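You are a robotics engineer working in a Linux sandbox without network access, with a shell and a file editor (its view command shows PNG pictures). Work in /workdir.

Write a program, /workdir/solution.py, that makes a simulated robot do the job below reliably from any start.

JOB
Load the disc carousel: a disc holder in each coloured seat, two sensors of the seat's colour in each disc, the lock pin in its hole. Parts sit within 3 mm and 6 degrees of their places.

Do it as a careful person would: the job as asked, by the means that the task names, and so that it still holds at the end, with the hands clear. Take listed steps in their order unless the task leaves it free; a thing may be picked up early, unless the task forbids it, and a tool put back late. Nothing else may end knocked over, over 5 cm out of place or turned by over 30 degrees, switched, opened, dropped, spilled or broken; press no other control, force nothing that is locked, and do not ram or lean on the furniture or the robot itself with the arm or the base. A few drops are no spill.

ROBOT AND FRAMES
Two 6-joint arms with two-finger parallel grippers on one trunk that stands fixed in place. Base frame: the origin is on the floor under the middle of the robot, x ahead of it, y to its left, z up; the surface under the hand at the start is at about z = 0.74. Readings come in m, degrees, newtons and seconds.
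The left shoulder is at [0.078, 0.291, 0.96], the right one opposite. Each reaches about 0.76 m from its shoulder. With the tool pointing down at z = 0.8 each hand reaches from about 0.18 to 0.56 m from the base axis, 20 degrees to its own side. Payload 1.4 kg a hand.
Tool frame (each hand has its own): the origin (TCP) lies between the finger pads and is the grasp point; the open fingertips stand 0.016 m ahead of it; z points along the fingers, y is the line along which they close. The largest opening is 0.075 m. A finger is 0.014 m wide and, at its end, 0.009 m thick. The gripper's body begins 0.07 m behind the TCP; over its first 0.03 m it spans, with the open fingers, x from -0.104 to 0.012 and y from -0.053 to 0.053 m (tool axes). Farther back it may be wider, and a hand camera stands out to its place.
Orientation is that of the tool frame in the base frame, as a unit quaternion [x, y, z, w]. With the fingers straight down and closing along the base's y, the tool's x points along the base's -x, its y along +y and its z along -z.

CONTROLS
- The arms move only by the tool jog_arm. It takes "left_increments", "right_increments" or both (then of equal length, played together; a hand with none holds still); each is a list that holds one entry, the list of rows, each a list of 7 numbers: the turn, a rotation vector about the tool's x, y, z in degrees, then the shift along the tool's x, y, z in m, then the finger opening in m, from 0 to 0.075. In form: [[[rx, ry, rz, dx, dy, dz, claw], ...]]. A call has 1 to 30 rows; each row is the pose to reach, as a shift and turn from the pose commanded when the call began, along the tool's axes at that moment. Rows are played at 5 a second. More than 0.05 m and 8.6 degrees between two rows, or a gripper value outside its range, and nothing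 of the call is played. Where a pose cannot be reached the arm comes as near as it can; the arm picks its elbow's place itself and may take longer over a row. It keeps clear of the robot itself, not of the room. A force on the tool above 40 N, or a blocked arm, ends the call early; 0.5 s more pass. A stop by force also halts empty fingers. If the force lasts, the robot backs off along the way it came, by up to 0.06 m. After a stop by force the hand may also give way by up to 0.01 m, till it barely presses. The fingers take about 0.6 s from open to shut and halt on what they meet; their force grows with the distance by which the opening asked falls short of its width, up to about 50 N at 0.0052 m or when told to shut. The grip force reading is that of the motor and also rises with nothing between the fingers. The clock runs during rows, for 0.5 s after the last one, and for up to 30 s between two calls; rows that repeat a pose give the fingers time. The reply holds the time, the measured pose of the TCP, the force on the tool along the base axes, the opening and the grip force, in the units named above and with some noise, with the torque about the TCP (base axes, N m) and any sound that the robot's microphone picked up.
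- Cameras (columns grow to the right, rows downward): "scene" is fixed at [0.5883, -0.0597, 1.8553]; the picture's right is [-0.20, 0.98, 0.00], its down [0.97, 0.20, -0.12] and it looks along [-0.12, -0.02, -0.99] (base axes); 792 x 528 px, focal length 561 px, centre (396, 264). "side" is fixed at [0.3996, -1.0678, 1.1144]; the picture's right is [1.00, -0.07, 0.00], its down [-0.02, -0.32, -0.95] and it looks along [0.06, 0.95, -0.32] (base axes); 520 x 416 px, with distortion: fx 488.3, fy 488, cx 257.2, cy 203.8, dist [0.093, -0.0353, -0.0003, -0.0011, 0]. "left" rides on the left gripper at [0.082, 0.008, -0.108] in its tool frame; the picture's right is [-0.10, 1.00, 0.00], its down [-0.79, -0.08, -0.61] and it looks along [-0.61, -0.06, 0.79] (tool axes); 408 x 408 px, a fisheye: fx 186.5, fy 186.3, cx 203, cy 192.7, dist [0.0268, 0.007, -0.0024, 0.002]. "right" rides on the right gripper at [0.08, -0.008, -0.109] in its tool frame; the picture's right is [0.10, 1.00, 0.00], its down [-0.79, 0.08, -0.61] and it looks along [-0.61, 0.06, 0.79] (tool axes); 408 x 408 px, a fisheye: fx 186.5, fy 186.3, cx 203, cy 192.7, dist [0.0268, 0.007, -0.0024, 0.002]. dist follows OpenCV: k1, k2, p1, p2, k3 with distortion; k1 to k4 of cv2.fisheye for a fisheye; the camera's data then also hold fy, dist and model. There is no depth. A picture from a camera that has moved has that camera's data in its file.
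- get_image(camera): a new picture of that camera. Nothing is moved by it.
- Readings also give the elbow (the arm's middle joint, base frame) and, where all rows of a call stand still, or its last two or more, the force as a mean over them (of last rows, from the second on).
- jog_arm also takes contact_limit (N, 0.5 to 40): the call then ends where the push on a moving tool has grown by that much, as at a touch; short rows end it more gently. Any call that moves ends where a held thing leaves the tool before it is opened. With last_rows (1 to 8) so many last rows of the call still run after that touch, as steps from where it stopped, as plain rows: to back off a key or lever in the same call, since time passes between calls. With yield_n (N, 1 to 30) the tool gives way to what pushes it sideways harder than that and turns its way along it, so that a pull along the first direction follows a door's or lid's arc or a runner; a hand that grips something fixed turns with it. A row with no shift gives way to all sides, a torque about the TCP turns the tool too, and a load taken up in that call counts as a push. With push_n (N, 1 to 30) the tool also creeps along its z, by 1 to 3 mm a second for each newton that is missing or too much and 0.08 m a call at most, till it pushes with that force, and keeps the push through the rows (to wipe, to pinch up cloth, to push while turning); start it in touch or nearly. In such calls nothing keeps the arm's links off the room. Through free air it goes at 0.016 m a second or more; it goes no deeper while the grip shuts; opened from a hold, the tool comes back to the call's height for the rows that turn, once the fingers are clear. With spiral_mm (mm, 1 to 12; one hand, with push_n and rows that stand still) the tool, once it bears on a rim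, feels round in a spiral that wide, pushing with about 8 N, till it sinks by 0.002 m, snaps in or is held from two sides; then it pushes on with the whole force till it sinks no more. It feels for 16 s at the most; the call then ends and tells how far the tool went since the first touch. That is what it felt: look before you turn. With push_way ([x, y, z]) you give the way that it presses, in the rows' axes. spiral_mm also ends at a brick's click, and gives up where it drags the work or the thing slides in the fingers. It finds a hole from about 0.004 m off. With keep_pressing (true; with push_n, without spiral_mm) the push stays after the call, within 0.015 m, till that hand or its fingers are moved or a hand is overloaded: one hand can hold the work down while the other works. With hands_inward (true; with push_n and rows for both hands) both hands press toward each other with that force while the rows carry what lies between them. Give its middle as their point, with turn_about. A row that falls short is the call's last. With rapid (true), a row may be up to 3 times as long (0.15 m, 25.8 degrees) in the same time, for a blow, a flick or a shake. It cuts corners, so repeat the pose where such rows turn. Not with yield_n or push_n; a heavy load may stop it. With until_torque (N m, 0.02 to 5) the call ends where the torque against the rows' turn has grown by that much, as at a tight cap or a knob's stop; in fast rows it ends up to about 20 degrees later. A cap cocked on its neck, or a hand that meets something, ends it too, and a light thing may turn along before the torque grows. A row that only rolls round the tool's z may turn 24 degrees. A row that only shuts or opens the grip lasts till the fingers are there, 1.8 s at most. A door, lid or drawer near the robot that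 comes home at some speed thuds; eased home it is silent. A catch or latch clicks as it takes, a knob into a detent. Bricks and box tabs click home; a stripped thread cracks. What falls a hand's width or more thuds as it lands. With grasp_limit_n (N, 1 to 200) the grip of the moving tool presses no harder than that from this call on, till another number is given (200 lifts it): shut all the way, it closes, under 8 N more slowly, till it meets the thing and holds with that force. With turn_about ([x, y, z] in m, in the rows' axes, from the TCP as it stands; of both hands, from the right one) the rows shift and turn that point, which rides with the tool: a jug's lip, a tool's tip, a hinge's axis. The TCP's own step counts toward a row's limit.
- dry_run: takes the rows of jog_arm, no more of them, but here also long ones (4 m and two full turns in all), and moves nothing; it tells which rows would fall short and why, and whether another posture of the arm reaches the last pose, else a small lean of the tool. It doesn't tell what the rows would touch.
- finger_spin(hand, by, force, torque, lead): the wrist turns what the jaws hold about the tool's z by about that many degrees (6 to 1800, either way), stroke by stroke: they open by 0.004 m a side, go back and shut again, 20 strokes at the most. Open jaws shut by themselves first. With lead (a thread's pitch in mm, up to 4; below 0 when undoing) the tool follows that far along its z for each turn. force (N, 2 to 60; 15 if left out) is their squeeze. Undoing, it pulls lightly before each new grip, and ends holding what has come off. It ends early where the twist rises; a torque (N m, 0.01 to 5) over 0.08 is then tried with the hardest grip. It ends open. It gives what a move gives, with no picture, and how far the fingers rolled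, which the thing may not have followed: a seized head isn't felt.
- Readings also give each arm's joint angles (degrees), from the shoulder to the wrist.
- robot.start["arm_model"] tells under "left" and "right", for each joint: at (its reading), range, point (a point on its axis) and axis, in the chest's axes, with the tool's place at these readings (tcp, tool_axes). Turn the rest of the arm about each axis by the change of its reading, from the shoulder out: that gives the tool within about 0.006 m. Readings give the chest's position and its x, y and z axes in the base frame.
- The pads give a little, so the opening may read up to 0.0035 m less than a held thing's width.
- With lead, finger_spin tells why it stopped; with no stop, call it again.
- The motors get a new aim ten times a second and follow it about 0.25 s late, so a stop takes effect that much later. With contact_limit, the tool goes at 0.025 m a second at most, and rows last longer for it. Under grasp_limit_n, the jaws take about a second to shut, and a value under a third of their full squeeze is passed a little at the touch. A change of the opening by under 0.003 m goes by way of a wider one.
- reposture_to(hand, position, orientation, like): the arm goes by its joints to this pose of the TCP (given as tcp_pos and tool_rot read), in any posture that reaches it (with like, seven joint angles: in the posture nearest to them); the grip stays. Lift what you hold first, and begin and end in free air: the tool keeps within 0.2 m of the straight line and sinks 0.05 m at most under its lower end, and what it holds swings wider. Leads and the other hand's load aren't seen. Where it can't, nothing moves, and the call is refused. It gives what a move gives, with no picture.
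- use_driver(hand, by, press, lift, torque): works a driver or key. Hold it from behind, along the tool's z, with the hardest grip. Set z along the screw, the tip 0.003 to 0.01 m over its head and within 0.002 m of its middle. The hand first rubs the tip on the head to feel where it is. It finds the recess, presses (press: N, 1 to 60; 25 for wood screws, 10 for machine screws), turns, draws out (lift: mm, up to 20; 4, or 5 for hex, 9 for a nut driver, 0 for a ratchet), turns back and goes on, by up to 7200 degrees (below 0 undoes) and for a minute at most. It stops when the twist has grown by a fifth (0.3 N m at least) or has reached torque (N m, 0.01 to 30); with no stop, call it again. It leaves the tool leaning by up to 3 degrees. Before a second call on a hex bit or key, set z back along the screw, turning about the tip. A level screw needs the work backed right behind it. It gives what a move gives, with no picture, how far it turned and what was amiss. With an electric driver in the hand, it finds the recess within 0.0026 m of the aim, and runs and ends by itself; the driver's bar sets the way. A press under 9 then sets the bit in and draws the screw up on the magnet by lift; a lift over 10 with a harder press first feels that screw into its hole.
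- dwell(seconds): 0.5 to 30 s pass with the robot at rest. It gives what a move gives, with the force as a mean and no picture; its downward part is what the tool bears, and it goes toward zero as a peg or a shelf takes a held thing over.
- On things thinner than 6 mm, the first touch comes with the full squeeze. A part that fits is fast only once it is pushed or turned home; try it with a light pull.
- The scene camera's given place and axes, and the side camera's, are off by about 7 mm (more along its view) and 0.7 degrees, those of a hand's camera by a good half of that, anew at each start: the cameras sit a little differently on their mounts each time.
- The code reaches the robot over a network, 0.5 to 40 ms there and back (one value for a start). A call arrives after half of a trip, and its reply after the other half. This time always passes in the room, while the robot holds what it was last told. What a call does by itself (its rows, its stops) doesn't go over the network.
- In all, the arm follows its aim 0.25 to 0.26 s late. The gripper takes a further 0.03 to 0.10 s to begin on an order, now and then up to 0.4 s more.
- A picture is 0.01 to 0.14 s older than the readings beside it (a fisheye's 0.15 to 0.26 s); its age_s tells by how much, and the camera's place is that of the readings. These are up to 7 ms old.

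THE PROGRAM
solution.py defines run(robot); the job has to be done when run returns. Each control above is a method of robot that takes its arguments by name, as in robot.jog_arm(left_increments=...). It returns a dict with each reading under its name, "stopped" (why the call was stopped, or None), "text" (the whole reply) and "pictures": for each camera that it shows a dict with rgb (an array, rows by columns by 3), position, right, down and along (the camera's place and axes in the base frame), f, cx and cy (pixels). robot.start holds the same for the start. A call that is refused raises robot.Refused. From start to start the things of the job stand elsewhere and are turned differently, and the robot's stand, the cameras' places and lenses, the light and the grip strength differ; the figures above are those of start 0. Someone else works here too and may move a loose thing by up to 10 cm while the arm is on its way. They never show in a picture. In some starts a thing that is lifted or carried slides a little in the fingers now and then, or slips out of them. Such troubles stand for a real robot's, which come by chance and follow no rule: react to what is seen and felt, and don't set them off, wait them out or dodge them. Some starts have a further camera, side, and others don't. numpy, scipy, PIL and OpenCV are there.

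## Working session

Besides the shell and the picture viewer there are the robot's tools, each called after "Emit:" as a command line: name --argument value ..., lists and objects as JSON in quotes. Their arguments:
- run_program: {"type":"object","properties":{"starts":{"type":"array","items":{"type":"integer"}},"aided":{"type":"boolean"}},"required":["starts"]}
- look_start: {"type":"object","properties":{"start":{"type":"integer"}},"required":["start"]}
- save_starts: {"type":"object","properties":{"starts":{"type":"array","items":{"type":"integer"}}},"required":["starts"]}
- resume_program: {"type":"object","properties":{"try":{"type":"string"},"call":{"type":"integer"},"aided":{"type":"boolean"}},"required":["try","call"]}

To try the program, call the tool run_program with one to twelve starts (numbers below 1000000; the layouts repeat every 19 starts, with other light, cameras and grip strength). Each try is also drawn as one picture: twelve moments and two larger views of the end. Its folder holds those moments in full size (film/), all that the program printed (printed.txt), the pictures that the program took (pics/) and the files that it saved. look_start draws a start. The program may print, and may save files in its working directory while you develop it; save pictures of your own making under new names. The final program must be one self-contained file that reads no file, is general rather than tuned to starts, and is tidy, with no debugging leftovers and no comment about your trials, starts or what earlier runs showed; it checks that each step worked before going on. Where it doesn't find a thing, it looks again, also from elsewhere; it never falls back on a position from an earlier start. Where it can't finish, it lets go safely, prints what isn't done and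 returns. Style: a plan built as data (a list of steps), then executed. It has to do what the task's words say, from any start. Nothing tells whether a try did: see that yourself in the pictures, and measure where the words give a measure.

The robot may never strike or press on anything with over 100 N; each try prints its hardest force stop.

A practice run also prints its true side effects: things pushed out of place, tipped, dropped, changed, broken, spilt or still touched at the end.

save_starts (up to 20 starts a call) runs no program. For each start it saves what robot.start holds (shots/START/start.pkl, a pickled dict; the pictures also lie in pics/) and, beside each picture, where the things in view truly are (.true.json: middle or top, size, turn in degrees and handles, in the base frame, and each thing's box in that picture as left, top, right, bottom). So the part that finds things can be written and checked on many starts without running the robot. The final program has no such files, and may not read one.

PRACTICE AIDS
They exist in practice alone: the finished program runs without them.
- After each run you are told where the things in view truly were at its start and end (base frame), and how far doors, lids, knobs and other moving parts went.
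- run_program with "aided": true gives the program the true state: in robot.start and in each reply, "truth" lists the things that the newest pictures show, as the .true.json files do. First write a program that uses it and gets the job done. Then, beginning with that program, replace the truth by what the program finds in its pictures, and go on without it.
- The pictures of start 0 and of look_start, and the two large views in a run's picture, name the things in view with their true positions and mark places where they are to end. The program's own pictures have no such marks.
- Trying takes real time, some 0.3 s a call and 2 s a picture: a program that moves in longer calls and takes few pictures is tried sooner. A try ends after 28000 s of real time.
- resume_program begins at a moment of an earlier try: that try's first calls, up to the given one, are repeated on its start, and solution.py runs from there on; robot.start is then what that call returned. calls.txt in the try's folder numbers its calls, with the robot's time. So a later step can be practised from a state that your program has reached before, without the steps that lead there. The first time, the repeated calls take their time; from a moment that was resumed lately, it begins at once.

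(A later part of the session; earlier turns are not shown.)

```bash
cd /workdir && cat src/p3_arm.py
```

```text
# ---------------------------------------------------------------- arms

# With its elbow nearly straight an arm doesn't follow its commands.
LEAST_BEND = 22 * DEG


class Chain:
    """One arm's six joints in the base frame, as its motors read them."""

    JOINTS = [0, 1, 3, 4, 5, 6]
    UPRIGHT = np.array([0, 0, 90, 90, 90, 0]) * DEG

    def __init__(self, start, side):
        model = start["arm_model"][side]
        chest = pose(np.array(start["chest axes"]).T, start["chest position"])
        self.limits = np.radians(model["range"])[self.JOINTS]
        self.first = self.zero = np.radians(model["at"])[self.JOINTS]
        self.points = moved(chest, np.array(model["point"])[self.JOINTS])
        self.axes = unit(np.array(model["axis"])[self.JOINTS]) @ chest[:3, :3].T
        self.tool = chest @ pose(Rotation.from_matrix(np.array(model["tool_axes"]).T).as_matrix(), model["tcp"])
        self.tool, self.points, self.axes = self.links(self.UPRIGHT)
        self.zero = self.UPRIGHT
        self.signs = np.sign(self.axes[range(6), [2, 1, 1, 1, 0, 2]])

    def links(self, joints):
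        """The tool's frame, and each joint's point and axis."""
        frame, points, axes = pose(position=0 * joints[..., :3]), [], []
        for k, (point, axis) in enumerate(zip(self.points, self.axes)):
            points.append(frame[..., :3, :3] @ point + frame[..., :3, 3])
            axes.append(frame[..., :3, :3] @ axis)
            rotation = turn(axis, joints[..., k] - self.zero[k])
            frame = frame @ pose(rotation, point - rotation @ point)
        return frame @ self.tool, np.stack(points, -2), np.stack(axes, -2)

    def forward(self, joints):
        return self.links(joints)[0]

    def solve(self, tool):
        """The joints for tool frames."""
        def planar(vector):
            return vector[..., 0] - 1j * vector[..., 2]

        points = self.points
        rotation = tool[..., :3, :3] @ self.tool[:3, :3].T
        wrist_at_zero = np.r_[points[5, :2], points[4, 2]]
        wrist = tool[..., :3, 3] - rotation @ (self.tool[:3, 3] - wrist_at_zero) - points[0]
        swing = np.arctan2(wrist[..., 1], wrist[..., 0])
        rest = turn(Z, -swing) @ rotation
        pitch = np.arctan2(rest[..., 0, 2], rest[..., 2, 2])
        lean = -np.arcsin(np.clip(rest[..., 1, 2], -1, 1))
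        roll = np.arctan2(rest[..., 1, 0], rest[..., 1, 1])
        span = (np.hypot(wrist[..., 0], wrist[..., 1]) - 1j * wrist[..., 2] - planar(points[1] - points[0])
                - planar(wrist_at_zero - points[3]) * np.exp(1j * pitch))
        upper, fore = planar(points[2] - points[1]), planar(points[3] - points[2])
        bend = np.arccos(np.clip((abs(span) ** 2 - abs(upper) ** 2 - abs(fore) ** 2) / (2 * abs(upper * fore)), -1, 1))
        elbow = bend - np.angle(fore / upper)
        shoulder = np.angle(span / (upper + fore * np.exp(1j * elbow)))
        return self.UPRIGHT + self.signs * np.stack([swing, shoulder, elbow, pitch - shoulder - elbow, lean, roll], -1)

    def weight(self, joints):
        """The torque of the arm's own weight on each joint, roughly."""
        tool, points, axes = self.links(joints)
        centres = [(points[..., k, :] + points[..., k + 1, :]) / 2 for k in (1, 2, 3)]
        centres += [points[..., 5, :], tool[..., :3, :3] @ (-0.044, 0, -0.09) + tool[..., :3, 3]]
        torques = np.zeros(joints.shape)
        for link, (centre, mass) in enumerate(zip(centres, (1.2, 1.0, 0.45, 0.4, 0.6)), 1):
            levers = np.cross(centre[..., None, :] - points, -9.81 * mass * Z)
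            torques += (axes * levers).sum(-1) * (np.arange(6) <= link)
        return torques


class Calibration:
    """Where an arm's camera truly is for given readings, learnt from views of the seats."""

    # Six numbers each: base, joint offsets, sag per N m, play by weight, play by motion, camera.
    MEAN = np.array([[0, 0, 0, 0, 0, 0], [0, 0, 0, 0, 0, 0], [0, 0.05, 0.07, 0.4, 0.65, 0],
                     [0, 0, 0, 0.15, 0.05, 0], [0.14, 0.07, 0.03, 0.03, 0.08, 0.04], [0, 0, 0, 0, 0, 0]]) * DEG
    SPREAD = np.array([[25 * MM, 25 * MM, 8 * MM, 0.3 * DEG, 0.3 * DEG, 2.5 * DEG],
                       np.array([0, 2, 2, 2, 2, 2]) * DEG, np.array([0, 0.05, 0.08, 0.25, 0.4, 0]) * DEG,
                       np.array([0, 0, 0, 0.15, 0.1, 0]) * DEG, np.full(6, 0.05 * DEG),
                       [5 * MM, 5 * MM, 5 * MM, 0.8 * DEG, 0.8 * DEG, 0.8 * DEG]])
    SCATTER = np.array([0.35 * MM] * 3 + [0.07 * DEG] * 3)

    def __init__(self, chain, mount, carousel):
        self.chain, self.mount, self.carousel = chain, mount, carousel
        self.state, self.covariance, self.views = np.zeros(36), np.eye(36), []

    def terms(self, state):
        return np.moveaxis(self.MEAN + self.SPREAD * state.reshape(state.shape[:-1] + (6, 6)), -2, 0)

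    @property
    def play(self):
        return np.maximum(self.terms(self.state)[4], 0.01 * DEG)

    def ends(self, terms):
        """The base frame in the carousel's, and the camera's frame in the tool's."""
        shoulder = pose(position=self.chain.points[0])
        return inverse(self.carousel) @ shoulder @ nudge(terms[0]) @ inverse(shoulder), self.mount @ nudge(terms[5])

    def droop(self, joints, terms):
        weight = self.chain.weight(joints)
        return terms[1] + terms[2] * weight + terms[3] * np.tanh(weight / 0.1)

    def camera(self, joints, slack, state=None):
        terms = self.terms(self.state if state is None else state)
        base, eye = self.ends(terms)
        return base @ self.chain.forward(joints + self.droop(joints, terms) - terms[4] * slack) @ eye

    def joints(self, cameras):
        """The readings for camera frames, and how far they stay from a limit or a straight elbow."""
        terms = self.terms(self.state)
        base, eye = self.ends(terms)
        true = self.chain.solve(inverse(base) @ cameras @ inverse(eye))
        joints = true - self.droop(true - terms[1], terms)
        room = np.minimum(joints - self.chain.limits[:, 0], self.chain.limits[:, 1] - joints).min(-1)
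        return joints, np.minimum(room, (np.minimum(true[..., 2], joints[..., 2]) - LEAST_BEND) / 2)

    def misses(self, joints, slack, cameras):
        """How far the model is from camera frames, and the slopes of that."""
        states = self.state + np.vstack([np.zeros(36), 1e-4 * np.eye(36)])
        misses = steps_of(inverse(cameras) @ self.camera(joints, slack, states[:, None]))
        return misses[0], np.moveaxis(misses[1:] - misses[0], 0, -1) / 1e-4

    def spread(self, joints, slack):
        """The square root of the camera frame's covariance."""
        slopes = self.misses(joints[None], slack[None], self.camera(joints, slack)[None])[1][0]
        return np.linalg.cholesky(slopes @ self.covariance @ slopes.T + np.diag((1.5 * self.SCATTER) ** 2))

    def learn(self, joints, slack, camera, information):
        noise = np.linalg.inv(information + np.eye(6)) + np.diag(self.SCATTER ** 2)
        self.views.append((joints, slack, camera, np.linalg.inv(np.linalg.cholesky(noise))))
        joints, slack, cameras, whiten = map(np.array, zip(*self.views))
        for _ in range(3):
            misses, slopes = self.misses(joints, slack, cameras)
            misses, slopes = (whiten @ misses[..., None])[..., 0], whiten @ slopes
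            trust = np.ones(len(misses))
            if len(misses) > 6:
                trust = (1 + (misses ** 2).sum(1) / 25) ** -0.5
            misses, slopes = (misses * trust[:, None]).ravel(), (slopes * trust[:, None, None]).reshape(-1, 36)
            self.covariance = np.linalg.inv(slopes.T @ slopes + np.eye(36))
            self.state = self.state - self.covariance @ (slopes.T @ misses + self.state)


CRUISE, SWING = 0.165, 0.5


class Arm:
    """One arm with its gripper and camera. Its tool frames are true ones, in the carousel's frame."""

    # A moving joint trails its command by FRICTION, give or take JUMP. On turning back,
    # that changes by STICK for each degree.
    FRICTION = np.array([0.25, 0.8, 0.22, 0.36, 0.5, 0.44]) * DEG
    JUMP = np.array([0.03, 0.17, 0.15, 0.17, 0.22, 0.12]) * DEG
    STICK = np.array([1.2, 8.0, 3.0, 4.0, 5.0, 5.0])
    # A joint at rest starts to move at about this lead, and a small step errs by STEP_ERROR.
    BREAKAWAY = np.array([0.39, 1.1, 0.52, 0.52, 0.6, 0.5]) * DEG
    STEP_ERROR = np.array([0.06, 0.14, 0.16, 0.12, 0.09, 0.09]) * DEG
    SUBSETS = np.indices((2,) * 6).reshape(6, -1).T

    def __init__(self, robot, side):
        self.robot, self.side = robot, side
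        self.outward = 1 if side == "left" else -1
        self.chain = Chain(robot.start, side)
        self.joints = self.command = self.chain.first
        self.slack, self.breakaway = np.zeros(6), np.array([self.BREAKAWAY] * 2)
        self.opening, self.width = WIDEST, robot.start[side + "_width"]
        self.mount = inverse(self.chain.forward(self.joints)) @ camera_pose(robot.start["pictures"][side])
        self.model = Calibration(self.chain, self.mount, standing(0, 0, TABLE_HEIGHT))
        self.trim, self.parked = np.eye(4), False

    @property
    def tool(self):
        return self.trim @ self.model.camera(self.joints, self.slack) @ inverse(self.mount)

    @property
    def shoulder(self):
        return moved(inverse(self.model.carousel), self.chain.points[:1])[0]

    def reach(self, tools):
        """The joints for tool frames, and their margins."""
        return self.model.joints(inverse(self.trim) @ tools @ self.mount)

    def solids(self):
        """The whole arm, generously, as convex solids."""
        tool, points, _ = self.chain.links(self.joints)
        cube = box_points((-65,) * 3, (65,) * 3, (2, 2, 2))
        links = [np.vstack([points[a] + cube, points[b] + cube]) for a, b in ((0, 2), (2, 3), (3, 5))]
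        hand = moved(tool, box_points((-130, -80, -150), (130, 80, 40), (2, 2, 2)))
        return [moved(inverse(self.model.carousel), solid) for solid in links + [hand]]

    def note(self, joints):
        self.slack = np.clip(self.slack + (joints - self.joints) / self.model.play, -1, 1)
        self.joints = joints

    def read(self, reply):
        """Take the joints from a reply: its angles, refined by its finer reading of the tool."""
        joints = np.radians(reply[self.side + "_joint angles"])[Chain.JOINTS]
        told = pose(Rotation.from_quat(reply[self.side + "_tool_rot"]).as_matrix(), reply[self.side + "_tcp_pos"])
        misses = steps_of(inverse(told) @ self.chain.forward(joints + np.vstack([np.zeros(6), 1e-6 * np.eye(6)])))
        misses = misses / np.array([0.06 * MM] * 3 + [0.05 * DEG] * 3)
        slopes = (misses[1:] - misses[0]) / 1e-6
        self.note(joints - np.linalg.solve(slopes @ slopes.T + np.eye(6) / (0.04 * DEG) ** 2, slopes @ misses[0]))
        self.width = reply[self.side + "_width"]

    def send(self, commands):
        """Play joint commands, a row each, with more rows between those that lie far apart."""
        rows, commands = [], np.clip(commands, *(self.chain.limits + (DEG / 2, -DEG / 2)).T)
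        commands[:, 2] = np.maximum(commands[:, 2], LEAST_BEND - 2 * DEG)
        for start, end in zip([self.command, *commands], commands):
            for count in range(1, 200):
                frames = self.chain.forward(np.linspace(start, end, count + 1))
                steps = steps_of(inverse(frames[:-1]) @ frames[1:])
                if max(np.linalg.norm(steps[:, :3], axis=1).max() / 0.045,
                       np.linalg.norm(steps[:, 3:], axis=1).max() / (8.2 * DEG)) < 1:
                    break
            rows.extend(np.linspace(start, end, count + 1)[1:])
        for first in range(0, len(rows), 30):
            batch = np.array(rows[first:first + 30])
            steps = steps_of(inverse(self.chain.forward(self.command)) @ self.chain.forward(batch))
            table = np.c_[steps[:, 3:] / DEG, steps[:, :3], np.full(len(batch), self.opening)]
            reply = self.robot.jog_arm(**{self.side + "_increments": [table.tolist()]})
            self.command = batch[-1]
            self.read(reply)
            short = "".join(str(reply[name]) for name in reply if name.startswith(self.side + " hand out of reach"))
            if reply["stopped"] or str(len(batch)) in re.findall(r"\d+", short.split("(")[0]):
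                self.command = self.joints
                self.rest()
                raise Trouble(f"the {self.side} arm was stopped: {reply['stopped'] or short}")
        return reply

    def rest(self):
        """Make the arm's aim the place where it is; rows only ever tell it changes of its aim."""
        tool = self.chain.forward(self.joints)
        try:
            reply = self.robot.reposture_to(hand=self.side, position=tool[:3, 3].tolist(),
                                            orientation=Rotation.from_matrix(tool[:3, :3]).as_quat().tolist(),
                                            like=np.insert(self.joints / DEG, 2, 0).tolist())
        except self.robot.Refused:
            return
        self.command = self.joints
        self.read(reply)
        if reply["stopped"]:
            self.command = self.joints

    def follow(self, path):
        """Move along joint waypoints, leading each joint by its play and its friction."""
        play, most = self.model.play, self.FRICTION + 2 * self.JUMP
        joints, slack, lag, commands = self.joints, self.slack, np.clip(self.command - self.joints, -most, most), []
        for goal in path:
            travel = goal - (joints - play * slack)
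            moving = np.abs(travel) > self.JUMP / 2
            slack = np.where(moving, np.sign(travel), slack)
            step = np.where(moving, goal + play * slack - joints, 0)
            limit = np.maximum(self.FRICTION, np.sign(step) * lag - np.abs(step) / 2)
            lag = np.where(moving, np.clip(lag + self.STICK * step, -limit, limit), lag)
            joints = joints + step
            commands.append(joints + lag)
        return self.send(commands + commands[-1:])

    def line(self, goal, step=10 * MM):
        """Move the tool straight to a frame, by about one step a row."""
        start = self.tool
        change = steps_of(inverse(start) @ goal)
        count = max(1, round(np.linalg.norm(change[:3]) / step))
        path, margins = self.reach(start @ nudge(np.arange(1, count + 1)[:, None] / count * change))
        if margins.min() < -DEG:
            raise Trouble(f"the {self.side} arm can't reach")
        return self.follow(path)

    def within_reach(self, tool, pull=0.0, margin=2 * DEG):
        """The frame itself or, tilted or drawn towards the shoulder, the nearest that can be reached."""
        outward = unit((tool[:3, 3] - self.shoulder) * (1, 1, 0))
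        tilts, pulls = [grid.ravel() for grid in np.meshgrid(np.arange(-24, 31) * DEG, np.linspace(0, pull, 21))]
        frames = pose(turn(np.cross(outward, Z), tilts) @ tool[:3, :3], tool[:3, 3] - pulls[:, None] * outward)
        lack = np.maximum(margin - self.reach(frames)[1], 0)
        return frames[np.argmin(np.abs(tilts) + 5 * pulls + 20 * lack)]

    def travel(self, goal):
        """Rise, swing over everything and come down to a frame."""
        def upright(frame):
            rise = max(CRUISE - frame[2, 3], 0)
            heights = np.linspace(0, rise, 1 + int(np.ceil(rise / (25 * MM))))[1:]
            return [frame] + [self.within_reach(lifted(frame, height), height / 3, 4 * DEG) for height in heights]

        up, down = self.reach(np.array(upright(self.tool)))[0], self.reach(np.array(upright(goal)))[0]
        count = int(np.abs(down[-1] - up[-1]).max() / (20 * DEG)) + 2
        over = []
        for joints in np.linspace(up[-1], down[-1], count + 1)[1:-1]:
            frame = self.model.camera(joints, np.zeros(6)) @ inverse(self.mount)
            frame = lifted(frame, max(CRUISE - frame[2, 3], 0))
            offset = (frame[:3, 3] - self.shoulder) * (1, 1, 0)
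            frame[:3, 3] -= unit(offset) * max(np.linalg.norm(offset) - SWING, 0)
            over.append(self.reach(self.within_reach(frame, 0.05, 4 * DEG))[0])
        self.parked = False
        self.follow([*up[1:], up[-1], *over, down[-1], *down[::-1]])
        self.rest()

    def station(self, position, turned=0.0, tilt=0.0):
        """A frame to look or wait from, near a position, turned from the shoulder's bearing."""
        offset = (position - self.shoulder)[:2]
        bearing, distance = np.arctan2(offset[1], offset[0]), np.linalg.norm(offset)
        place = self.shoulder[:2] + offset * np.clip(distance, 0.28, 0.58) / distance
        return self.within_reach(pose(pointing(bearing + turned, tilt), (*place, position[2])), 0.15, 4 * DEG)

    def park(self):
        if not self.parked:
            aside = self.model.carousel[:3, :3].T @ (0.12, 0.26 * self.outward, 0)
            self.travel(self.station(self.shoulder * (1, 1, 0) + aside + 0.23 * Z))
            self.parked = True

    def miss(self, goal, point=PAD):
        """How far a point of the tool is from where it is at a frame."""
        return (moved(self.tool, point[None]) - moved(goal, point[None]))[0]

    def inch(self, steps, rows=1):
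        """Turn joints by small steps: a short lead breaks their friction, then all are left at ease."""
        start, way = self.joints, np.sign(steps)
        end = start + steps + self.model.play * (way - self.slack) * np.abs(way)
        lead = way * self.breakaway[(way > 0).astype(int), range(6)]
        self.send([*(np.linspace(start, end, rows + 1)[1:] + lead), end + lead, end])
        return (end - self.joints) * way

    def slopes(self, goal, point):
        """How far a point of the tool and its axes are from a goal, and how each joint changes that."""
        probes = self.joints - self.model.play * self.slack + np.vstack([np.zeros(6), 1e-5 * np.eye(6)])
        tools = self.trim @ self.model.camera(probes, 0) @ inverse(self.mount)
        misses = np.c_[moved(tools, point[None])[:, 0] - moved(goal, point[None]),
                       steps_of(tools @ inverse(goal))[:, 3:]]
        return misses[0], (misses[1:] - misses[0]) / 1e-5

    def dip(self, drop, point=PAD):
        """Lower a point of the tool by the shoulder alone: its arc is exact, as the other joints stick."""
        self.inch(np.eye(6)[1] * -drop / self.slopes(self.tool, point)[1][1, 2], rows=2)

    def settle(self, goal, leeway, point=PAD, over=0.0, rounds=8):
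        """Bring a point of the tool to its goal, within a leeway aside, in height and in angle.

        With over, it stays that high over the goal, at the place from which a dip leads there.
        Every joint that moves adds its own error, so as few are moved as will do.
        """
        leeway = np.repeat(leeway, (2, 1, 3))
        for _ in range(rounds):
            miss, slopes = self.slopes(goal, point)
            if over:
                arc = slopes[1] / slopes[1, 2] - np.eye(6)[2]
                miss, slopes = miss - miss[2] * arc - over * np.eye(6)[2], slopes - slopes[:, 2:3] * arc
            miss, slopes = miss / leeway, slopes / leeway
            if max(np.linalg.norm(miss[:2]), abs(miss[2]), np.linalg.norm(miss[3:])) < 1:
                return True
            steps = -miss @ np.linalg.pinv(self.SUBSETS[1:, :, None] * slopes)
            steps /= np.maximum(np.abs(steps).max(1, keepdims=True) / (1.5 * DEG), 1)
            errors = (self.STEP_ERROR ** 2 * self.SUBSETS[1:] + (steps / 6) ** 2) @ (slopes ** 2).sum(1)
            step = (steps * self.SUBSETS[1:])[(((miss + steps @ slopes) ** 2).sum(1) + errors).argmin()]
            shortfalls = self.inch(step)
            learnt = self.breakaway + np.array([step < 0, step > 0]) * shortfalls / 4
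            self.breakaway = np.clip(learnt, 0.4 * self.BREAKAWAY, 2 * self.BREAKAWAY)
        return False

    def grip(self, opening):
        self.opening = float(np.clip(opening, 0, WIDEST))
        return self.send([self.command])

    def look(self, standing_on_plate=(), held=None):
        """Take a picture, and fit the camera's frame to the seats that show in it."""
        self.send([self.joints] * 2)
        picture = self.robot.get_image(camera=self.side)["pictures"][self.side]
        view = View(picture, self.model.camera(self.joints, self.slack))
        spread = self.model.spread(self.joints, self.slack)
        tool = view.frame @ inverse(self.mount)
        view.hidden = view.border | cv2.dilate(view.cover(hand_solids(tool, self.width)), np.ones((3, 3)))
        hidden = view.hidden | view.cover([solid_of(part) for part in standing_on_plate])
        if held is not None:
            hidden |= view.cover([solid_of(Part(held.colour, tool @ held.frame))])
        guess, reaches = view.frame, (4, 3, 2, 1.5)
        if len(self.model.views) < 4:
            view.frame = guess = inverse(find_seats(view, (0, 0), (0.2, 0.2), [0.0])) @ guess
            reaches = (10, 8, 6) + reaches
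        sight = (view, hidden, lambda steps: inverse(guess @ nudge(steps)), seat_edges)
        fit = fit_edges([sight], spread, reaches)
        view.located = fit.matched > 25 and fit.share > 0.55
        if view.located:
            view.frame = guess @ nudge(fit.steps)
            self.model.learn(self.joints, self.slack, view.frame, fit.information)
        else:
            view.frame = self.model.camera(self.joints, self.slack)
        self.trim = view.frame @ inverse(self.model.camera(self.joints, self.slack))
        view.width, view.fit = self.width, fit
        return view

    def find_fingers(self, views):
        """Fit the camera's place on the hand to the fingers' outline."""
        sights = [(view, view.border, lambda steps: inverse(self.model.mount @ nudge(steps)),
                   lambda eye, view=view: finger_edges(view.width)) for view in views]
        fit = fit_edges(sights, np.array([5 * MM] * 3 + [0.3 * DEG] * 3), (14, 10, 7, 5, 3, 2, 1.5))
        if fit.share < 0.5:
            raise Trouble(f"the {self.side} camera doesn't show the fingers")
        self.mount = self.model.mount @ nudge(fit.steps)
        return fit
```

```bash
cd /workdir && cat src/p4_plan.py
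```

```text
# ---------------------------------------------------------------- choosing grasps and ways

HEADINGS = np.arange(24) * 15 * DEG
TILTS = np.array([-40, -32, -24, -16, -8, 0, 8, 16, 22, 28, 33, 37, 41, 45, 50]) * DEG
HOVER, SPARE, DETOUR = 35 * MM, 7 * MM, 2.0
SEATED_TOP = PLATE_TOP + DISC_HEIGHT

# The tool's frame in the part's, the part's width there, and how little the grasp is liked.
Grasp = namedtuple("Grasp", "frame width cost")
# How far the fingers may be rolled and turned on a sensor, which they square up as they shut.
Skew = namedtuple("Skew", "turn widening cost")
SKEWS = [Skew(pose(turn(Z, yaw * DEG) @ turn(Y, roll * DEG)), (abs(roll) / 8 + abs(yaw) / 4) * MM,
              3 * bool(roll or yaw) + (abs(roll) + abs(yaw)) / 12)
         for yaw in (0, -16, 16) for roll in (0, -12, 12, -24, 24)]
# One carry: who takes which part, how, and to which frame; the last one ends in the part's place.
Leg = namedtuple("Leg", "arm part grasp skew goal last cost")


def grasps_of(kind):
    grasps = []
    for heading in HEADINGS:
        across = abs(np.sin(heading))
        centre, (thin, wide) = kind.grip_height * Z, 2 * kind.head.half
        if kind is PIN_KIND:
            holds = [(centre, wide, 0.0)]
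        elif kind is DISC_KIND and (across < 0.72 or across > 0.999):
            short = wide / 2 - DISC.flat if across > 0.999 else 0
            holds = [(centre - short / 2 * X + up * MM * Z, wide - short, up / 2) for up in (0, 4)]
        elif kind is SENSOR_KIND and across > 0.999:
            holds = [(centre + MM * (along * Y + up * Z), thin, (abs(along) + up) / 6)
                     for along in (-7, 0, 7) for up in (0, 7)]
        elif kind is SENSOR_KIND and across < 0.001:
            holds = [(centre + 6 * MM * Z, wide, 1.0)]
        else:
            holds = []
        for point, width, cost in holds:
            for tilt, axes in zip(TILTS, pointing(heading, TILTS)):
                grasps.append(Grasp(pose(axes, point - axes @ PAD), width, cost + (tilt / (28 * DEG)) ** 2))
    return grasps


GRASPS = {kind: grasps_of(kind) for kind in (DISC_KIND, SENSOR_KIND, PIN_KIND)}


def skewed(grasp, skew):
    """A grasp as it is before the fingers shut."""
    pad = pose(position=moved(grasp.frame, PAD[None])[0])
    allowed = grasp.width < 15 * MM or not skew.cost
    return Grasp(pad @ skew.turn @ inverse(pad) @ grasp.frame, grasp.width + skew.widening,
                 grasp.cost + skew.cost if allowed else np.inf)


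def twins(kind, frame):
    """The frames in which a part looks the same as in the given one."""
    yaws = {DISC_KIND: HEADINGS[:1], SENSOR_KIND: HEADINGS[::12], PIN_KIND: HEADINGS}[kind]
    return frame @ pose(turn(Z, yaws))


def nearest_twin(kind, frame, other):
    frames = twins(kind, frame)
    return frames[(frames[:, :3, :3] * other[:3, :3]).sum((1, 2)).argmax()]


def least_gaps(points, obstacles):
    """The least distance of each set of points from some obstacles, up to 2 cm."""
    least, low, high = np.full(len(points), 0.02), points.min(1), points.max(1)
    for section, frame, top in obstacles:
        beyond = np.maximum(low - frame[:3, 3], frame[:3, 3] - high)[:, :2].max(1)
        near = (beyond < np.linalg.norm(section.half) + 0.02) & (low[:, 2] < top + 0.02)
        if near.any():
            aside, above = section.gap(moved(inverse(frame), points[near])), points[near, :, 2] - top
            gaps = np.where((aside > 0) & (above > 0), np.hypot(aside, above), np.maximum(aside, above))
            least[near] = np.minimum(least[near], gaps.min(1))
    return least


def shortfall(value, enough, scale):
    return (np.maximum(enough - value, 0) / scale) ** 2


def poor_sight(part, eyes):
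    """The cost of seeing a part at a flat angle, or only past the carousel's edge."""
    rays = unit(eyes - part.head)
    passing = part.head + rays / np.maximum(rays[:, 2:], 0.05) * max(SEATED_TOP - part.head[2], 0)
    return shortfall(rays[:, 2], 0.6, 0.3) + 1.5 * (PLATE.gap(passing) < 0) * (part.head[2] < PLATE_TOP)


class Planner:
    """Chooses arm, grasp and way for a part, clear of everything else."""

    def __init__(self, arms, backdrop):
        self.arms, self.backdrop = arms, backdrop

    def clearance(self, arm, tools, opening, parts):
        """How far the hand stays from anything at each of some tool frames."""
        hand = hand_points(min(opening, WIDEST), arm.mount)
        points = moved(tools, hand)
        x, y, z = np.moveaxis(points, -1, 0)
        card = 0.87 * (np.interp(y, *self.backdrop, left=9, right=9) - x + np.minimum(z, 0.3) / 1.8)
        return np.min([np.minimum(z + 6 * MM, card).min(1),
                       least_gaps(points, STATION + [part.obstacle for part in parts]),
                       least_gaps(moved(arm.chain.forward(arm.reach(tools)[0]), hand), [TRUNK])], 0)

    def costs(self, arm, frames, grasps, parts, exactness=1.0):
        """For each frame of a part and each grasp: the cost of the arm being there.

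        A nearly straight arm is unsteady, which matters the more, the more exact it has to be.
        """
        tools = frames[:, None] @ np.array([grasp.frame for grasp in grasps])
        joints, margins = arm.reach(tools)
        margins = np.minimum(margins, arm.reach(lifted(tools, exactness * 12 * MM))[1])
        widths = np.array([grasp.width for grasp in grasps])
        costs = shortfall(margins, 10 * DEG, 7 * DEG) + exactness * shortfall(joints[..., 2], 58 * DEG, 30 * DEG)
        costs[margins < 2 * DEG] = np.inf
        for width in set(widths):
            chosen = np.isfinite(costs) & (widths == width)
            if chosen.any():
                gaps = self.clearance(arm, tools[chosen], width + SPARE, parts)
                costs[chosen] += np.where(gaps > MM, shortfall(gaps, 12 * MM, 7 * MM) + shortfall(gaps, 4 * MM, 2 * MM), np.inf)
        return costs

    def takes(self, part, others):
        """For each arm and grasp: the least cost of picking a part up, and the skew for that."""
        costs = []
        for skew in SKEWS if part.kind is SENSOR_KIND else SKEWS[:1]:
            grasps = [skewed(grasp, skew) for grasp in GRASPS[part.kind]]
            tools = part.frame @ np.array([grasp.frame for grasp in grasps])
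            costs.append(np.array([self.costs(arm, part.frame[None], grasps, others)[0]
                                   + poor_sight(part, (tools @ arm.mount)[:, :3, 3]) for arm in self.arms])
                         + [grasp.cost for grasp in grasps])
            for arm, tool in part.failures:
                apart = np.linalg.norm(steps_of(inverse(tool) @ tools)[:, 3:], axis=1)
                costs[-1][self.arms.index(arm)] += 5 * np.exp(-apart / (20 * DEG))
            if costs[0].min() < SKEWS[1].cost:
                break
        return np.min(costs, 0), np.argmin(costs, 0)

    def spots(self, arms, part, others):
        """Free places on the table where a part may be set down on its way."""
        grid = box_points((-120, -300, 0), (240, 300, 0), (25, 41, 1))
        gaps = np.min([section.gap(moved(inverse(frame), grid))
                       for section, frame, _ in STATION + [other.obstacle for other in others]]
                      + [np.interp(grid[:, 1], *self.backdrop) - grid[:, 0]], 0) - part.kind.bulk.half.max()
        stretch = np.array([np.linalg.norm((grid - arm.shoulder)[:, :2], axis=1) for arm in arms])
        merit = np.minimum(gaps, 45 * MM) * 3 - np.maximum(np.abs(stretch - 0.36).max(0), 0.06)
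        merit[gaps < 10 * MM] = -np.inf
        spots = []
        while len(spots) < 5 and np.isfinite(merit.max()):
            spots.append(grid[merit.argmax()])
            merit[np.linalg.norm(grid - spots[-1], axis=1) < 40 * MM] = -np.inf
        return spots

    def parking(self, arm, part, grasp, parts):
        """The best frame in which to set down a part that is held."""
        frames = np.array([pose(turn(Z, heading), spot) for spot in self.spots([arm], part, parts) for heading in HEADINGS])
        return frames[self.costs(arm, frames, [grasp], parts).argmin()]

    def legs(self, part, goal, parts, detour=DETOUR, later=()):
        """Ways to carry a part on: to its goal, or else to a spot from which that is easier.

        The later parts will be on the carousel by the time it is fetched from there.
        """
        others = [other for other in parts if other is not part]
        grasps, goals = GRASPS[part.kind], twins(part.kind, goal)
        takes, skews = self.takes(part, others)
        puts = np.array([self.costs(arm, goals, grasps, others, 3.0) for arm in self.arms])
        direct = takes[:, None] + puts
        a, g, k = np.unravel_index(direct.argmin(), direct.shape)
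        legs = [Leg(self.arms[a], part, grasps[k], SKEWS[skews[a, k]], goals[g], True, direct.min())]
        onward = puts.min(1) + [grasp.cost for grasp in grasps]
        if takes.min() + onward.min() + detour < direct.min():
            a, b = takes.min(1).argmin(), onward.min(1).argmin()
            firsts, seconds = np.argsort(takes[a])[:16], np.argsort(onward[b])[:16]
            for spot in self.spots([self.arms[a], self.arms[b]], part, others):
                frames = pose(turn(Z, HEADINGS), spot)
                down = self.costs(self.arms[a], frames, [grasps[k] for k in firsts], others)
                up = self.costs(self.arms[b], frames, [grasps[k] for k in seconds], others + list(later))
                total = takes[a, firsts] + down + (up + onward[b, seconds]).min(1)[:, None] + detour
                y, k = np.unravel_index(total.argmin(), total.shape)
                legs.append(Leg(self.arms[a], part, grasps[firsts[k]], SKEWS[skews[a, firsts[k]]],
                                frames[y], False, total.min()))
        return [leg for leg in legs if np.isfinite(leg.cost)]
```

```bash
cd /workdir && cat src/p5_job.py
```

```text
# ---------------------------------------------------------------- the job

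# A step fits one part: at a frame on the carousel or on the part of an earlier step, so deep.
Step = namedtuple("Step", "name colour holder frame depth")
DISC_STEPS = {seat: Step(f"disc holder in the {seat} seat", "black", None, frame, SEAT_DEPTH)
              for seat, frame in SEATS.items()}
PLAN = [*DISC_STEPS.values(),
        *[Step(f"{seat} sensor in the {slot} slot", seat, DISC_STEPS[seat].name, frame, SLOT_DEPTH)
          for seat in ("green", "blue", "purple", "red", "yellow") for slot, frame in SLOTS.items()],
        Step("lock pin in its hole", "orange", None, LOCK, LOCK_DEPTH)]

# Places to look from: x, y towards the arm's own side, z; turn to that side, tilt; opening.
SURVEY = [((-0.10, 0.08, 0.21), 0, 0, 75), ((-0.09, -0.04, 0.17), 65, 5, 75), ((0.0, 0.0, 0.17), 0, 30, 45),
          ((0.0, 0.10, 0.17), -70, 5, 15), ((0.10, 0.22, 0.17), -85, 15, 75), ((-0.08, 0.36, 0.21), 0, 0, 75)]
TABLE_AREA = np.array([(-0.26, -0.62), (0.32, 0.62)])
TOUR = box_points((-160, -480, 0), (200, 480, 0), (3, 7, 1))

# Leeways of a pose: aside, in height, in angle.
ROUGH, CLOSE, FINE = (1.5 * MM, 2.5 * MM, 1.2 * DEG), (MM, 1.5 * MM, 1.2 * DEG), (0.5 * MM, 1.5 * MM, 1.2 * DEG)
POISE, TRIES, ATTEMPTS = 3.5 * MM, 10, 6


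def nominal(step):
    """The part of a step, at its place on the carousel."""
    holder = [nominal(other).frame for other in PLAN if other.name == step.holder]
    return Part(step.colour, holder[0] @ step.frame if holder else step.frame)


def resting_spread(view, part, aside, up, yaw):
    """The spread of a resting part, less what only its seeming size could tell."""
    sizes = np.array([aside, aside, up])
    blind = unit((part.head - view.frame[:3, 3]) / sizes)
    spread = np.diag([*sizes, 0, 0, 0 if part.kind is PIN_KIND else yaw])
    spread[:3, :3] -= np.outer(sizes * blind, blind)
    return np.kron(np.eye(2), part.frame[:3, :3].T) @ spread


def held_spread(held, eye):
    """The spread of a part between the fingers. Only a disc is large enough to show its distance."""
    spread = np.zeros((6, 6))
    if held.kind is DISC_KIND:
        spread = np.diag([2 * MM, 0.5 * MM, 2 * MM, 0.3 * DEG, 2 * DEG, 2 * DEG])
    else:
        spread[:3, 0] = 2 * MM * unit(np.cross(Y, held.head - eye))
    return np.kron(np.eye(2), held.frame[:3, :3].T) @ spread


def squared(frame, grasp):
    """A part's frame in the tool's once the fingers have shut on it: centred and square between them."""
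    pad = pose(position=PAD)
    offset = steps_of(inverse(pad) @ frame @ grasp.frame @ pad)
    return pad @ nudge(offset * (1, 0, 1, 0, 1, 0)) @ inverse(grasp.frame @ pad)


class Search:
    """Where a held part has to seem to be when it truly is at its hole, after the tries that missed."""

    def __init__(self, doubt):
        draws = np.random.default_rng(0).standard_t(4, (3000, 4))
        self.places = 0.45 * MM * draws[:, :3] + draws[:, 3:] * doubt
        self.odds = np.ones(len(draws))

    def chances(self, aims):
        """The chance that a try at each aim goes in, for each of the places."""
        apart = np.linalg.norm((self.places - aims[..., None, :])[..., :2], axis=-1)
        return 0.9 / (1 + (apart / (1.1 * MM)) ** 6)

    def aim(self):
        best = self.places[(self.chances(self.places[:600]) @ self.odds).argmax()]
        return np.average(self.places, 0, self.chances(best) * self.odds)

    def missed(self, aim):
        """A try came to rest on the rim at this place."""
        level = np.exp(-((aim[2] + 0.3 * MM - self.places[:, 2]) / MM) ** 2)
        self.odds = self.odds * (1 - self.chances(aim)) * (0.03 + level)


class Job:
    def __init__(self, robot):
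        self.robot, self.loose, self.fitted, self.tours = robot, [], {}, 2
        self.arms = [Arm(robot, side) for side in ("left", "right")]

    @property
    def parts(self):
        return self.loose + list(self.fitted.values())

    def others(self, part):
        return [other for other in self.parts if other is not part]

    def missing(self):
        return any(sum(part.colour == colour for part in self.parts) < sort.count for colour, sort in SORTS.items())

    def park(self, but=None):
        for arm in self.arms:
            if arm is not but:
                arm.park()

    # ---- looking

    def scene_picture(self):
        self.park()
        return self.robot.get_image(camera="scene")["pictures"]["scene"]

    def scene_view(self):
        view = View(self.scene_picture(), self.scene_frame)
        view.hidden |= view.cover([solid for arm in self.arms for solid in arm.solids()])
        return view

    def look(self, arm, held=None):
        return arm.look(self.fitted.values(), held)

    def survey(self):
        """Find the carousel, calibrate both arms on it, and find the parts."""
        view, carousel = next(filter(None, (locate_carousel(self.scene_picture()) for _ in range(3))), (None, None))
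        if view is None:
            raise Trouble("the carousel isn't in sight")
        for arm in self.arms:
            arm.model.carousel = carousel
        self.scene_frame = view.frame
        scene = self.scene_view()
        self.planner = Planner(self.arms, find_backdrop(scene))
        self.take_stock(scene, (0, 0), 1.0)
        for arm in self.arms:
            views = []
            for (x, y, z), turned, tilt, opening in SURVEY:
                arm.opening = opening * MM
                arm.travel(arm.station(np.array([x, y * arm.outward, z]), turned * arm.outward * DEG, tilt * DEG))
                views.append(self.look(arm))
            arm.find_fingers(views)
            arm.park()
            for view in views:
                self.take_stock(view, view.frame[:2, 3], 0.25)
        self.seek(np.zeros(3))

    def carousel_cover(self, view):
        return view.cover([PLATE.prism(PLATE_BOTTOM, RING_TOP), *map(solid_of, self.fitted.values())])

    def take_stock(self, view, centre, half):
        """Bring the loose parts up to date with what a view shows of a square of the table."""
        low, high = np.clip([np.subtract(centre, half), np.add(centre, half)], *TABLE_AREA)
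        hidden = view.hidden | self.carousel_cover(view)
        table = table_colour(view, hidden)
        self.loose = [part for part in self.loose
                      if np.abs(part.frame[:2, 3] - centre).max() > half or not vanished(view, hidden, table, part)]
        for new in sorted(find_parts(view, hidden, table, low, high), key=lambda part: -part.match):
            old = min(self.loose, key=new.distance, default=None)
            if new.match < 0.55:
                break
            if old is None or new.distance(old) > new.kind.bulk.half.min() + old.kind.bulk.half.min():
                self.loose.append(new)
            elif old.view is not view and new.match ** 2 / new.error > 0.8 * old.match ** 2 / old.error:
                old.frame = nearest_twin(new.kind, new.frame, old.frame)
                old.colour, old.error, old.match, old.view = new.colour, new.error, new.match, view

    def glance(self, place):
        """Take stock round a place on the table, from above it."""
        arm = min(self.arms, key=lambda arm: np.linalg.norm((arm.shoulder - place)[:2]))
        tool = arm.station(place * (1, 1, 0) + CRUISE * Z)
        if self.planner.clearance(arm, tool[None], WIDEST, self.parts)[0] > 5 * MM:
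            self.park(but=arm)
            arm.travel(tool)
            arm.grip(WIDEST)
            self.take_stock(self.look(arm), place[:2], 0.2)

    def seek(self, near):
        """Look for missing parts: where they were, with the scene camera, and then all over the table."""
        if self.missing():
            self.glance(near)
        if self.missing():
            self.take_stock(self.scene_view(), (0, 0), 1.0)
        if self.missing() and self.tours:
            for place in sorted(TOUR, key=lambda place: np.linalg.norm(place - near)):
                self.glance(place)
                if not self.missing():
                    return
            self.tours -= 1

    def refit(self, view, part, spread, hidden, seated=False):
        """Fit a part's frame anew to a view; tells whether the view agrees with that."""
        frame, fit = fit_part(view, hidden, part.colour, part.frame, spread, (5, 3, 2, 1.5), seated)
        if fit.matched >= 8:
            part.frame = frame
        return fit.matched > 0.45 * fit.seen - 6

    def confirm(self, view, part, aside, yaw, extra=()):
        """Fit a resting part to a view, past whatever stands before it."""
        eye = view.frame[:3, 3]
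        nearer = [other for other in self.others(part)
                  if np.linalg.norm(other.head - eye) < np.linalg.norm(part.head - eye)
                  and other.frame[2, 3] > part.frame[2, 3] - 5 * MM]
        hidden = view.hidden | view.cover(map(solid_of, [*nearer, *extra]))
        on_plate = part.head[2] > PLATE_TOP
        if not on_plate:
            hidden |= self.carousel_cover(view)
        up = aside / 1000 if on_plate else (0.7 if view.located else 1.5) * MM
        return self.refit(view, part, resting_spread(view, part, aside, up, yaw), hidden, on_plate)

    def sight(self, arm, held, holder=None):
        """Look, and fit the held part and the disc that it goes into."""
        view = self.look(arm, held)
        if arm.width < 4 * MM:
            raise Trouble("the part has slipped out of the fingers")
        part = Part(held.colour, arm.tool @ held.frame)
        hidden = view.hidden if part.kind is DISC_KIND else view.border
        agrees = self.refit(view, part, held_spread(held, arm.mount[:3, 3]), hidden)
        held.frame = inverse(arm.tool) @ part.frame
        if not agrees:
            raise Trouble("the part has turned in the fingers")
        if holder and not self.confirm(view, holder, 0.4 * MM, DEG, [part]):
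            raise Trouble("the disc holder isn't in its seat")

    # ---- handling

    def opening(self, arm, tool, width, others):
        """The opening that leaves as much room outside the fingers as inside."""
        spares = np.array([7, 10, 13, 16]) * MM
        gaps = [self.planner.clearance(arm, tool[None], width + spare, others)[0] for spare in spares]
        return min(width + spares[np.minimum(spares / 2, gaps).argmax()], WIDEST)

    def take(self, leg):
        """Shut the fingers on a part; gives it with its frame in the tool's."""
        def tool(height=0.0):
            return lifted(part.frame @ grasp.frame, height)

        def confirm(view):
            if not (part in self.loose and self.confirm(view, part, 2.5 * MM, 4 * DEG)):
                self.loose = [other for other in self.loose if other is not part]
                raise Trouble("the part isn't where it was")

        arm, part, grasp = leg.arm, leg.part, skewed(leg.grasp, leg.skew)
        planned = Part(part.colour, part.frame)
        arm.opening = self.opening(arm, tool(), grasp.width, self.others(part))
        arm.travel(arm.within_reach(tool(HOVER + 15 * MM), 20 * MM))
        view = self.look(arm)
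        self.take_stock(view, part.frame[:2, 3], 0.14)
        confirm(view)
        change = steps_of(inverse(planned.frame) @ part.frame)
        if part.colour != planned.colour or np.linalg.norm(change[:3]) > 10 * MM or abs(change[5]) > 25 * DEG:
            raise Trouble("the part has been moved")
        above = part.kind.height - part.kind.grip_height + 12 * MM
        arm.line(arm.within_reach(tool(above)))
        confirm(self.look(arm))
        arm.settle(arm.within_reach(tool(above)), ROUGH)
        arm.line(tool(), 5 * MM)
        arm.settle(tool(), CLOSE)
        confirm(self.look(arm))
        held = Part(part.colour, inverse(arm.tool) @ part.frame)
        if part.kind is not DISC_KIND:
            held.frame = squared(held.frame, leg.grasp)
        arm.grip(0)
        self.loose.remove(part)
        if not -5 * MM < arm.width - leg.grasp.width < 2 * MM:
            arm.grip(grasp.width + SPARE)
            raise Trouble("the fingers missed the part")
        return held

    def lift(self, arm, held):
        """Raise a held part, keeping it away from the carousel's overhanging plate."""
        foot = (arm.tool @ held.frame)[:3, 3]
        lack = held.kind.bulk.half.max() + 10 * MM - PLATE.gap(foot)
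        if lack > 0 and foot[2] < PLATE_BOTTOM / 2:
            arm.line(pose(position=5 * MM * Z + lack * unit(foot * (1, 1, 0))) @ arm.tool, 4 * MM)
            arm.line(arm.within_reach(lifted(arm.tool, 20 * MM)), 7 * MM)
        arm.line(arm.within_reach(lifted(arm.tool, HOVER)))

    def put(self, arm, held, goal, depth=0.0, holder=None):
        """Bring a held part home in a place of some depth; the goal is in the holder's frame, if any."""
        def tool(height, aim=np.zeros(3)):
            return pose(position=aim + height * Z) @ (holder.frame @ goal if holder else goal) @ inverse(held.frame)

        def offset():
            return arm.miss(tool(0), held.frame[:3, 3])

        arm.travel(arm.within_reach(tool(depth + 22 * MM), 10 * MM))
        self.sight(arm, held, holder)
        arm.line(tool(depth + 6 * MM), 5 * MM)
        self.sight(arm, held, holder)
        ray = arm.tool[:3, :3] @ unit(held.head - arm.mount[:3, 3])
        search, ledge = Search(ray * (0.5 if held.kind is DISC_KIND else 1.5) * MM), depth
        for _ in range(TRIES):
            foot, aim = held.frame[:3, 3], search.aim()
            arm.settle(tool(ledge, aim), FINE if depth > SEAT_DEPTH else CLOSE, foot, POISE)
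            if depth:
                arm.dip((offset() - aim)[2] - ledge + 5.5 * MM, foot)
            if not depth or (offset() - aim)[2] < ledge - 2.5 * MM:
                arm.line(lifted(arm.tool, -3.5 * MM - (offset() - aim)[2]), 4 * MM)
            self.sight(arm, held, holder)
            height = (offset() - aim)[2]
            if not depth or height < min(depth / 2, 4.5 * MM):
                return
            search.missed(offset() - depth * Z)
            ledge = height if height < depth - 4.5 * MM else depth
            arm.dip(min(height - ledge, 0) - POISE, foot)
        raise Trouble("the part doesn't go in")

    def release(self, arm, held, width, place):
        """Let go of a part that rests in a place; gives it, and whether it is seen to sit there."""
        part = Part(held.colour, arm.tool @ held.frame)
        arm.grip(self.opening(arm, arm.tool, width, self.parts))
        arm.line(arm.within_reach(lifted(arm.tool, HOVER)), 7 * MM)
        part.frame = standing(*part.frame[:2, 3], place[2, 3], yaw_of(part.frame))
        sits = self.confirm(self.look(arm), part, 2 * MM, 3 * DEG)
        return part, sits and part.distance(Part(part.colour, place)) < 2.8 * MM

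    def set_down(self, arm, held, grasp, frame):
        self.put(arm, held, frame)
        part, _ = self.release(arm, held, grasp.width, frame)
        self.loose.append(part)

    def carry(self, leg, step=None):
        """Carry a part one leg on. One that can't be fitted is set down on the table."""
        arm, holder = leg.arm, self.fitted.get(step and step.holder)
        self.park(but=arm)
        held = self.take(leg)
        try:
            self.lift(arm, held)
            if not leg.last:
                return self.set_down(arm, held, leg.grasp, leg.goal)
            self.put(arm, held, inverse(holder.frame) @ leg.goal if holder else leg.goal, step.depth, holder)
        except Trouble:
            if arm.opening == 0 and arm.width > 4 * MM:
                self.set_down(arm, held, leg.grasp, self.planner.parking(arm, held, leg.grasp, self.parts))
            raise
        part, sits = self.release(arm, held, leg.grasp.width, holder.frame @ step.frame if holder else step.frame)
        if not sits:
            self.loose.append(part)
            raise Trouble("the part doesn't sit in its place")
        self.fitted[step.name] = part

    def attempt(self, leg, step=None):
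        """Carry a part; if that goes wrong, find out where things are now."""
        grasped = leg.part.frame @ leg.grasp.frame
        try:
            self.carry(leg, step)
        except Trouble as trouble:
            print(f"{leg.part.colour} {leg.part.kind.name}: {trouble}")
            leg.part.failures += ((leg.arm, grasped),)
            self.seek(leg.arm.tool[:3, 3])

    def make_room(self):
        """Move parts away that the loaded carousel would shut in."""
        loaded = [nominal(step) for step in PLAN[:-1]]
        for part in [part for part in self.loose if part.kind is not DISC_KIND]:
            now, then = [self.planner.takes(part, self.others(part) + more)[0].min() for more in ([], loaded)]
            if then > now + 3 and part in self.loose:
                goal = next(nominal(step).frame for step in PLAN if step.colour == part.colour)
                legs = [leg for leg in self.planner.legs(part, goal, self.parts, -99, loaded) if not leg.last]
                if legs:
                    self.attempt(min(legs, key=lambda leg: leg.cost))

    def do(self, step):
        """Fit one part, in as many legs and attempts as it takes."""
        for count in range(ATTEMPTS):
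            if step.name in self.fitted or step.holder and step.holder not in self.fitted:
                return
            goal = self.fitted[step.holder].frame @ step.frame if step.holder else step.frame
            legs = [leg for part in self.loose if part.colour == step.colour
                    for leg in self.planner.legs(part, goal, self.parts, DETOUR * (1 + count))]
            if not legs:
                return
            self.attempt(min(legs, key=lambda leg: leg.cost), step)


def run(robot):
    job = Job(robot)
    try:
        job.survey()
        job.make_room()
        for step in PLAN:
            job.do(step)
        job.park()
    except Trouble as trouble:
        print(trouble)
    undone = [step.name for step in PLAN if step.name not in job.fitted]
    print("Not done: " + "; ".join(undone) if undone else "The carousel is loaded and locked.")
```

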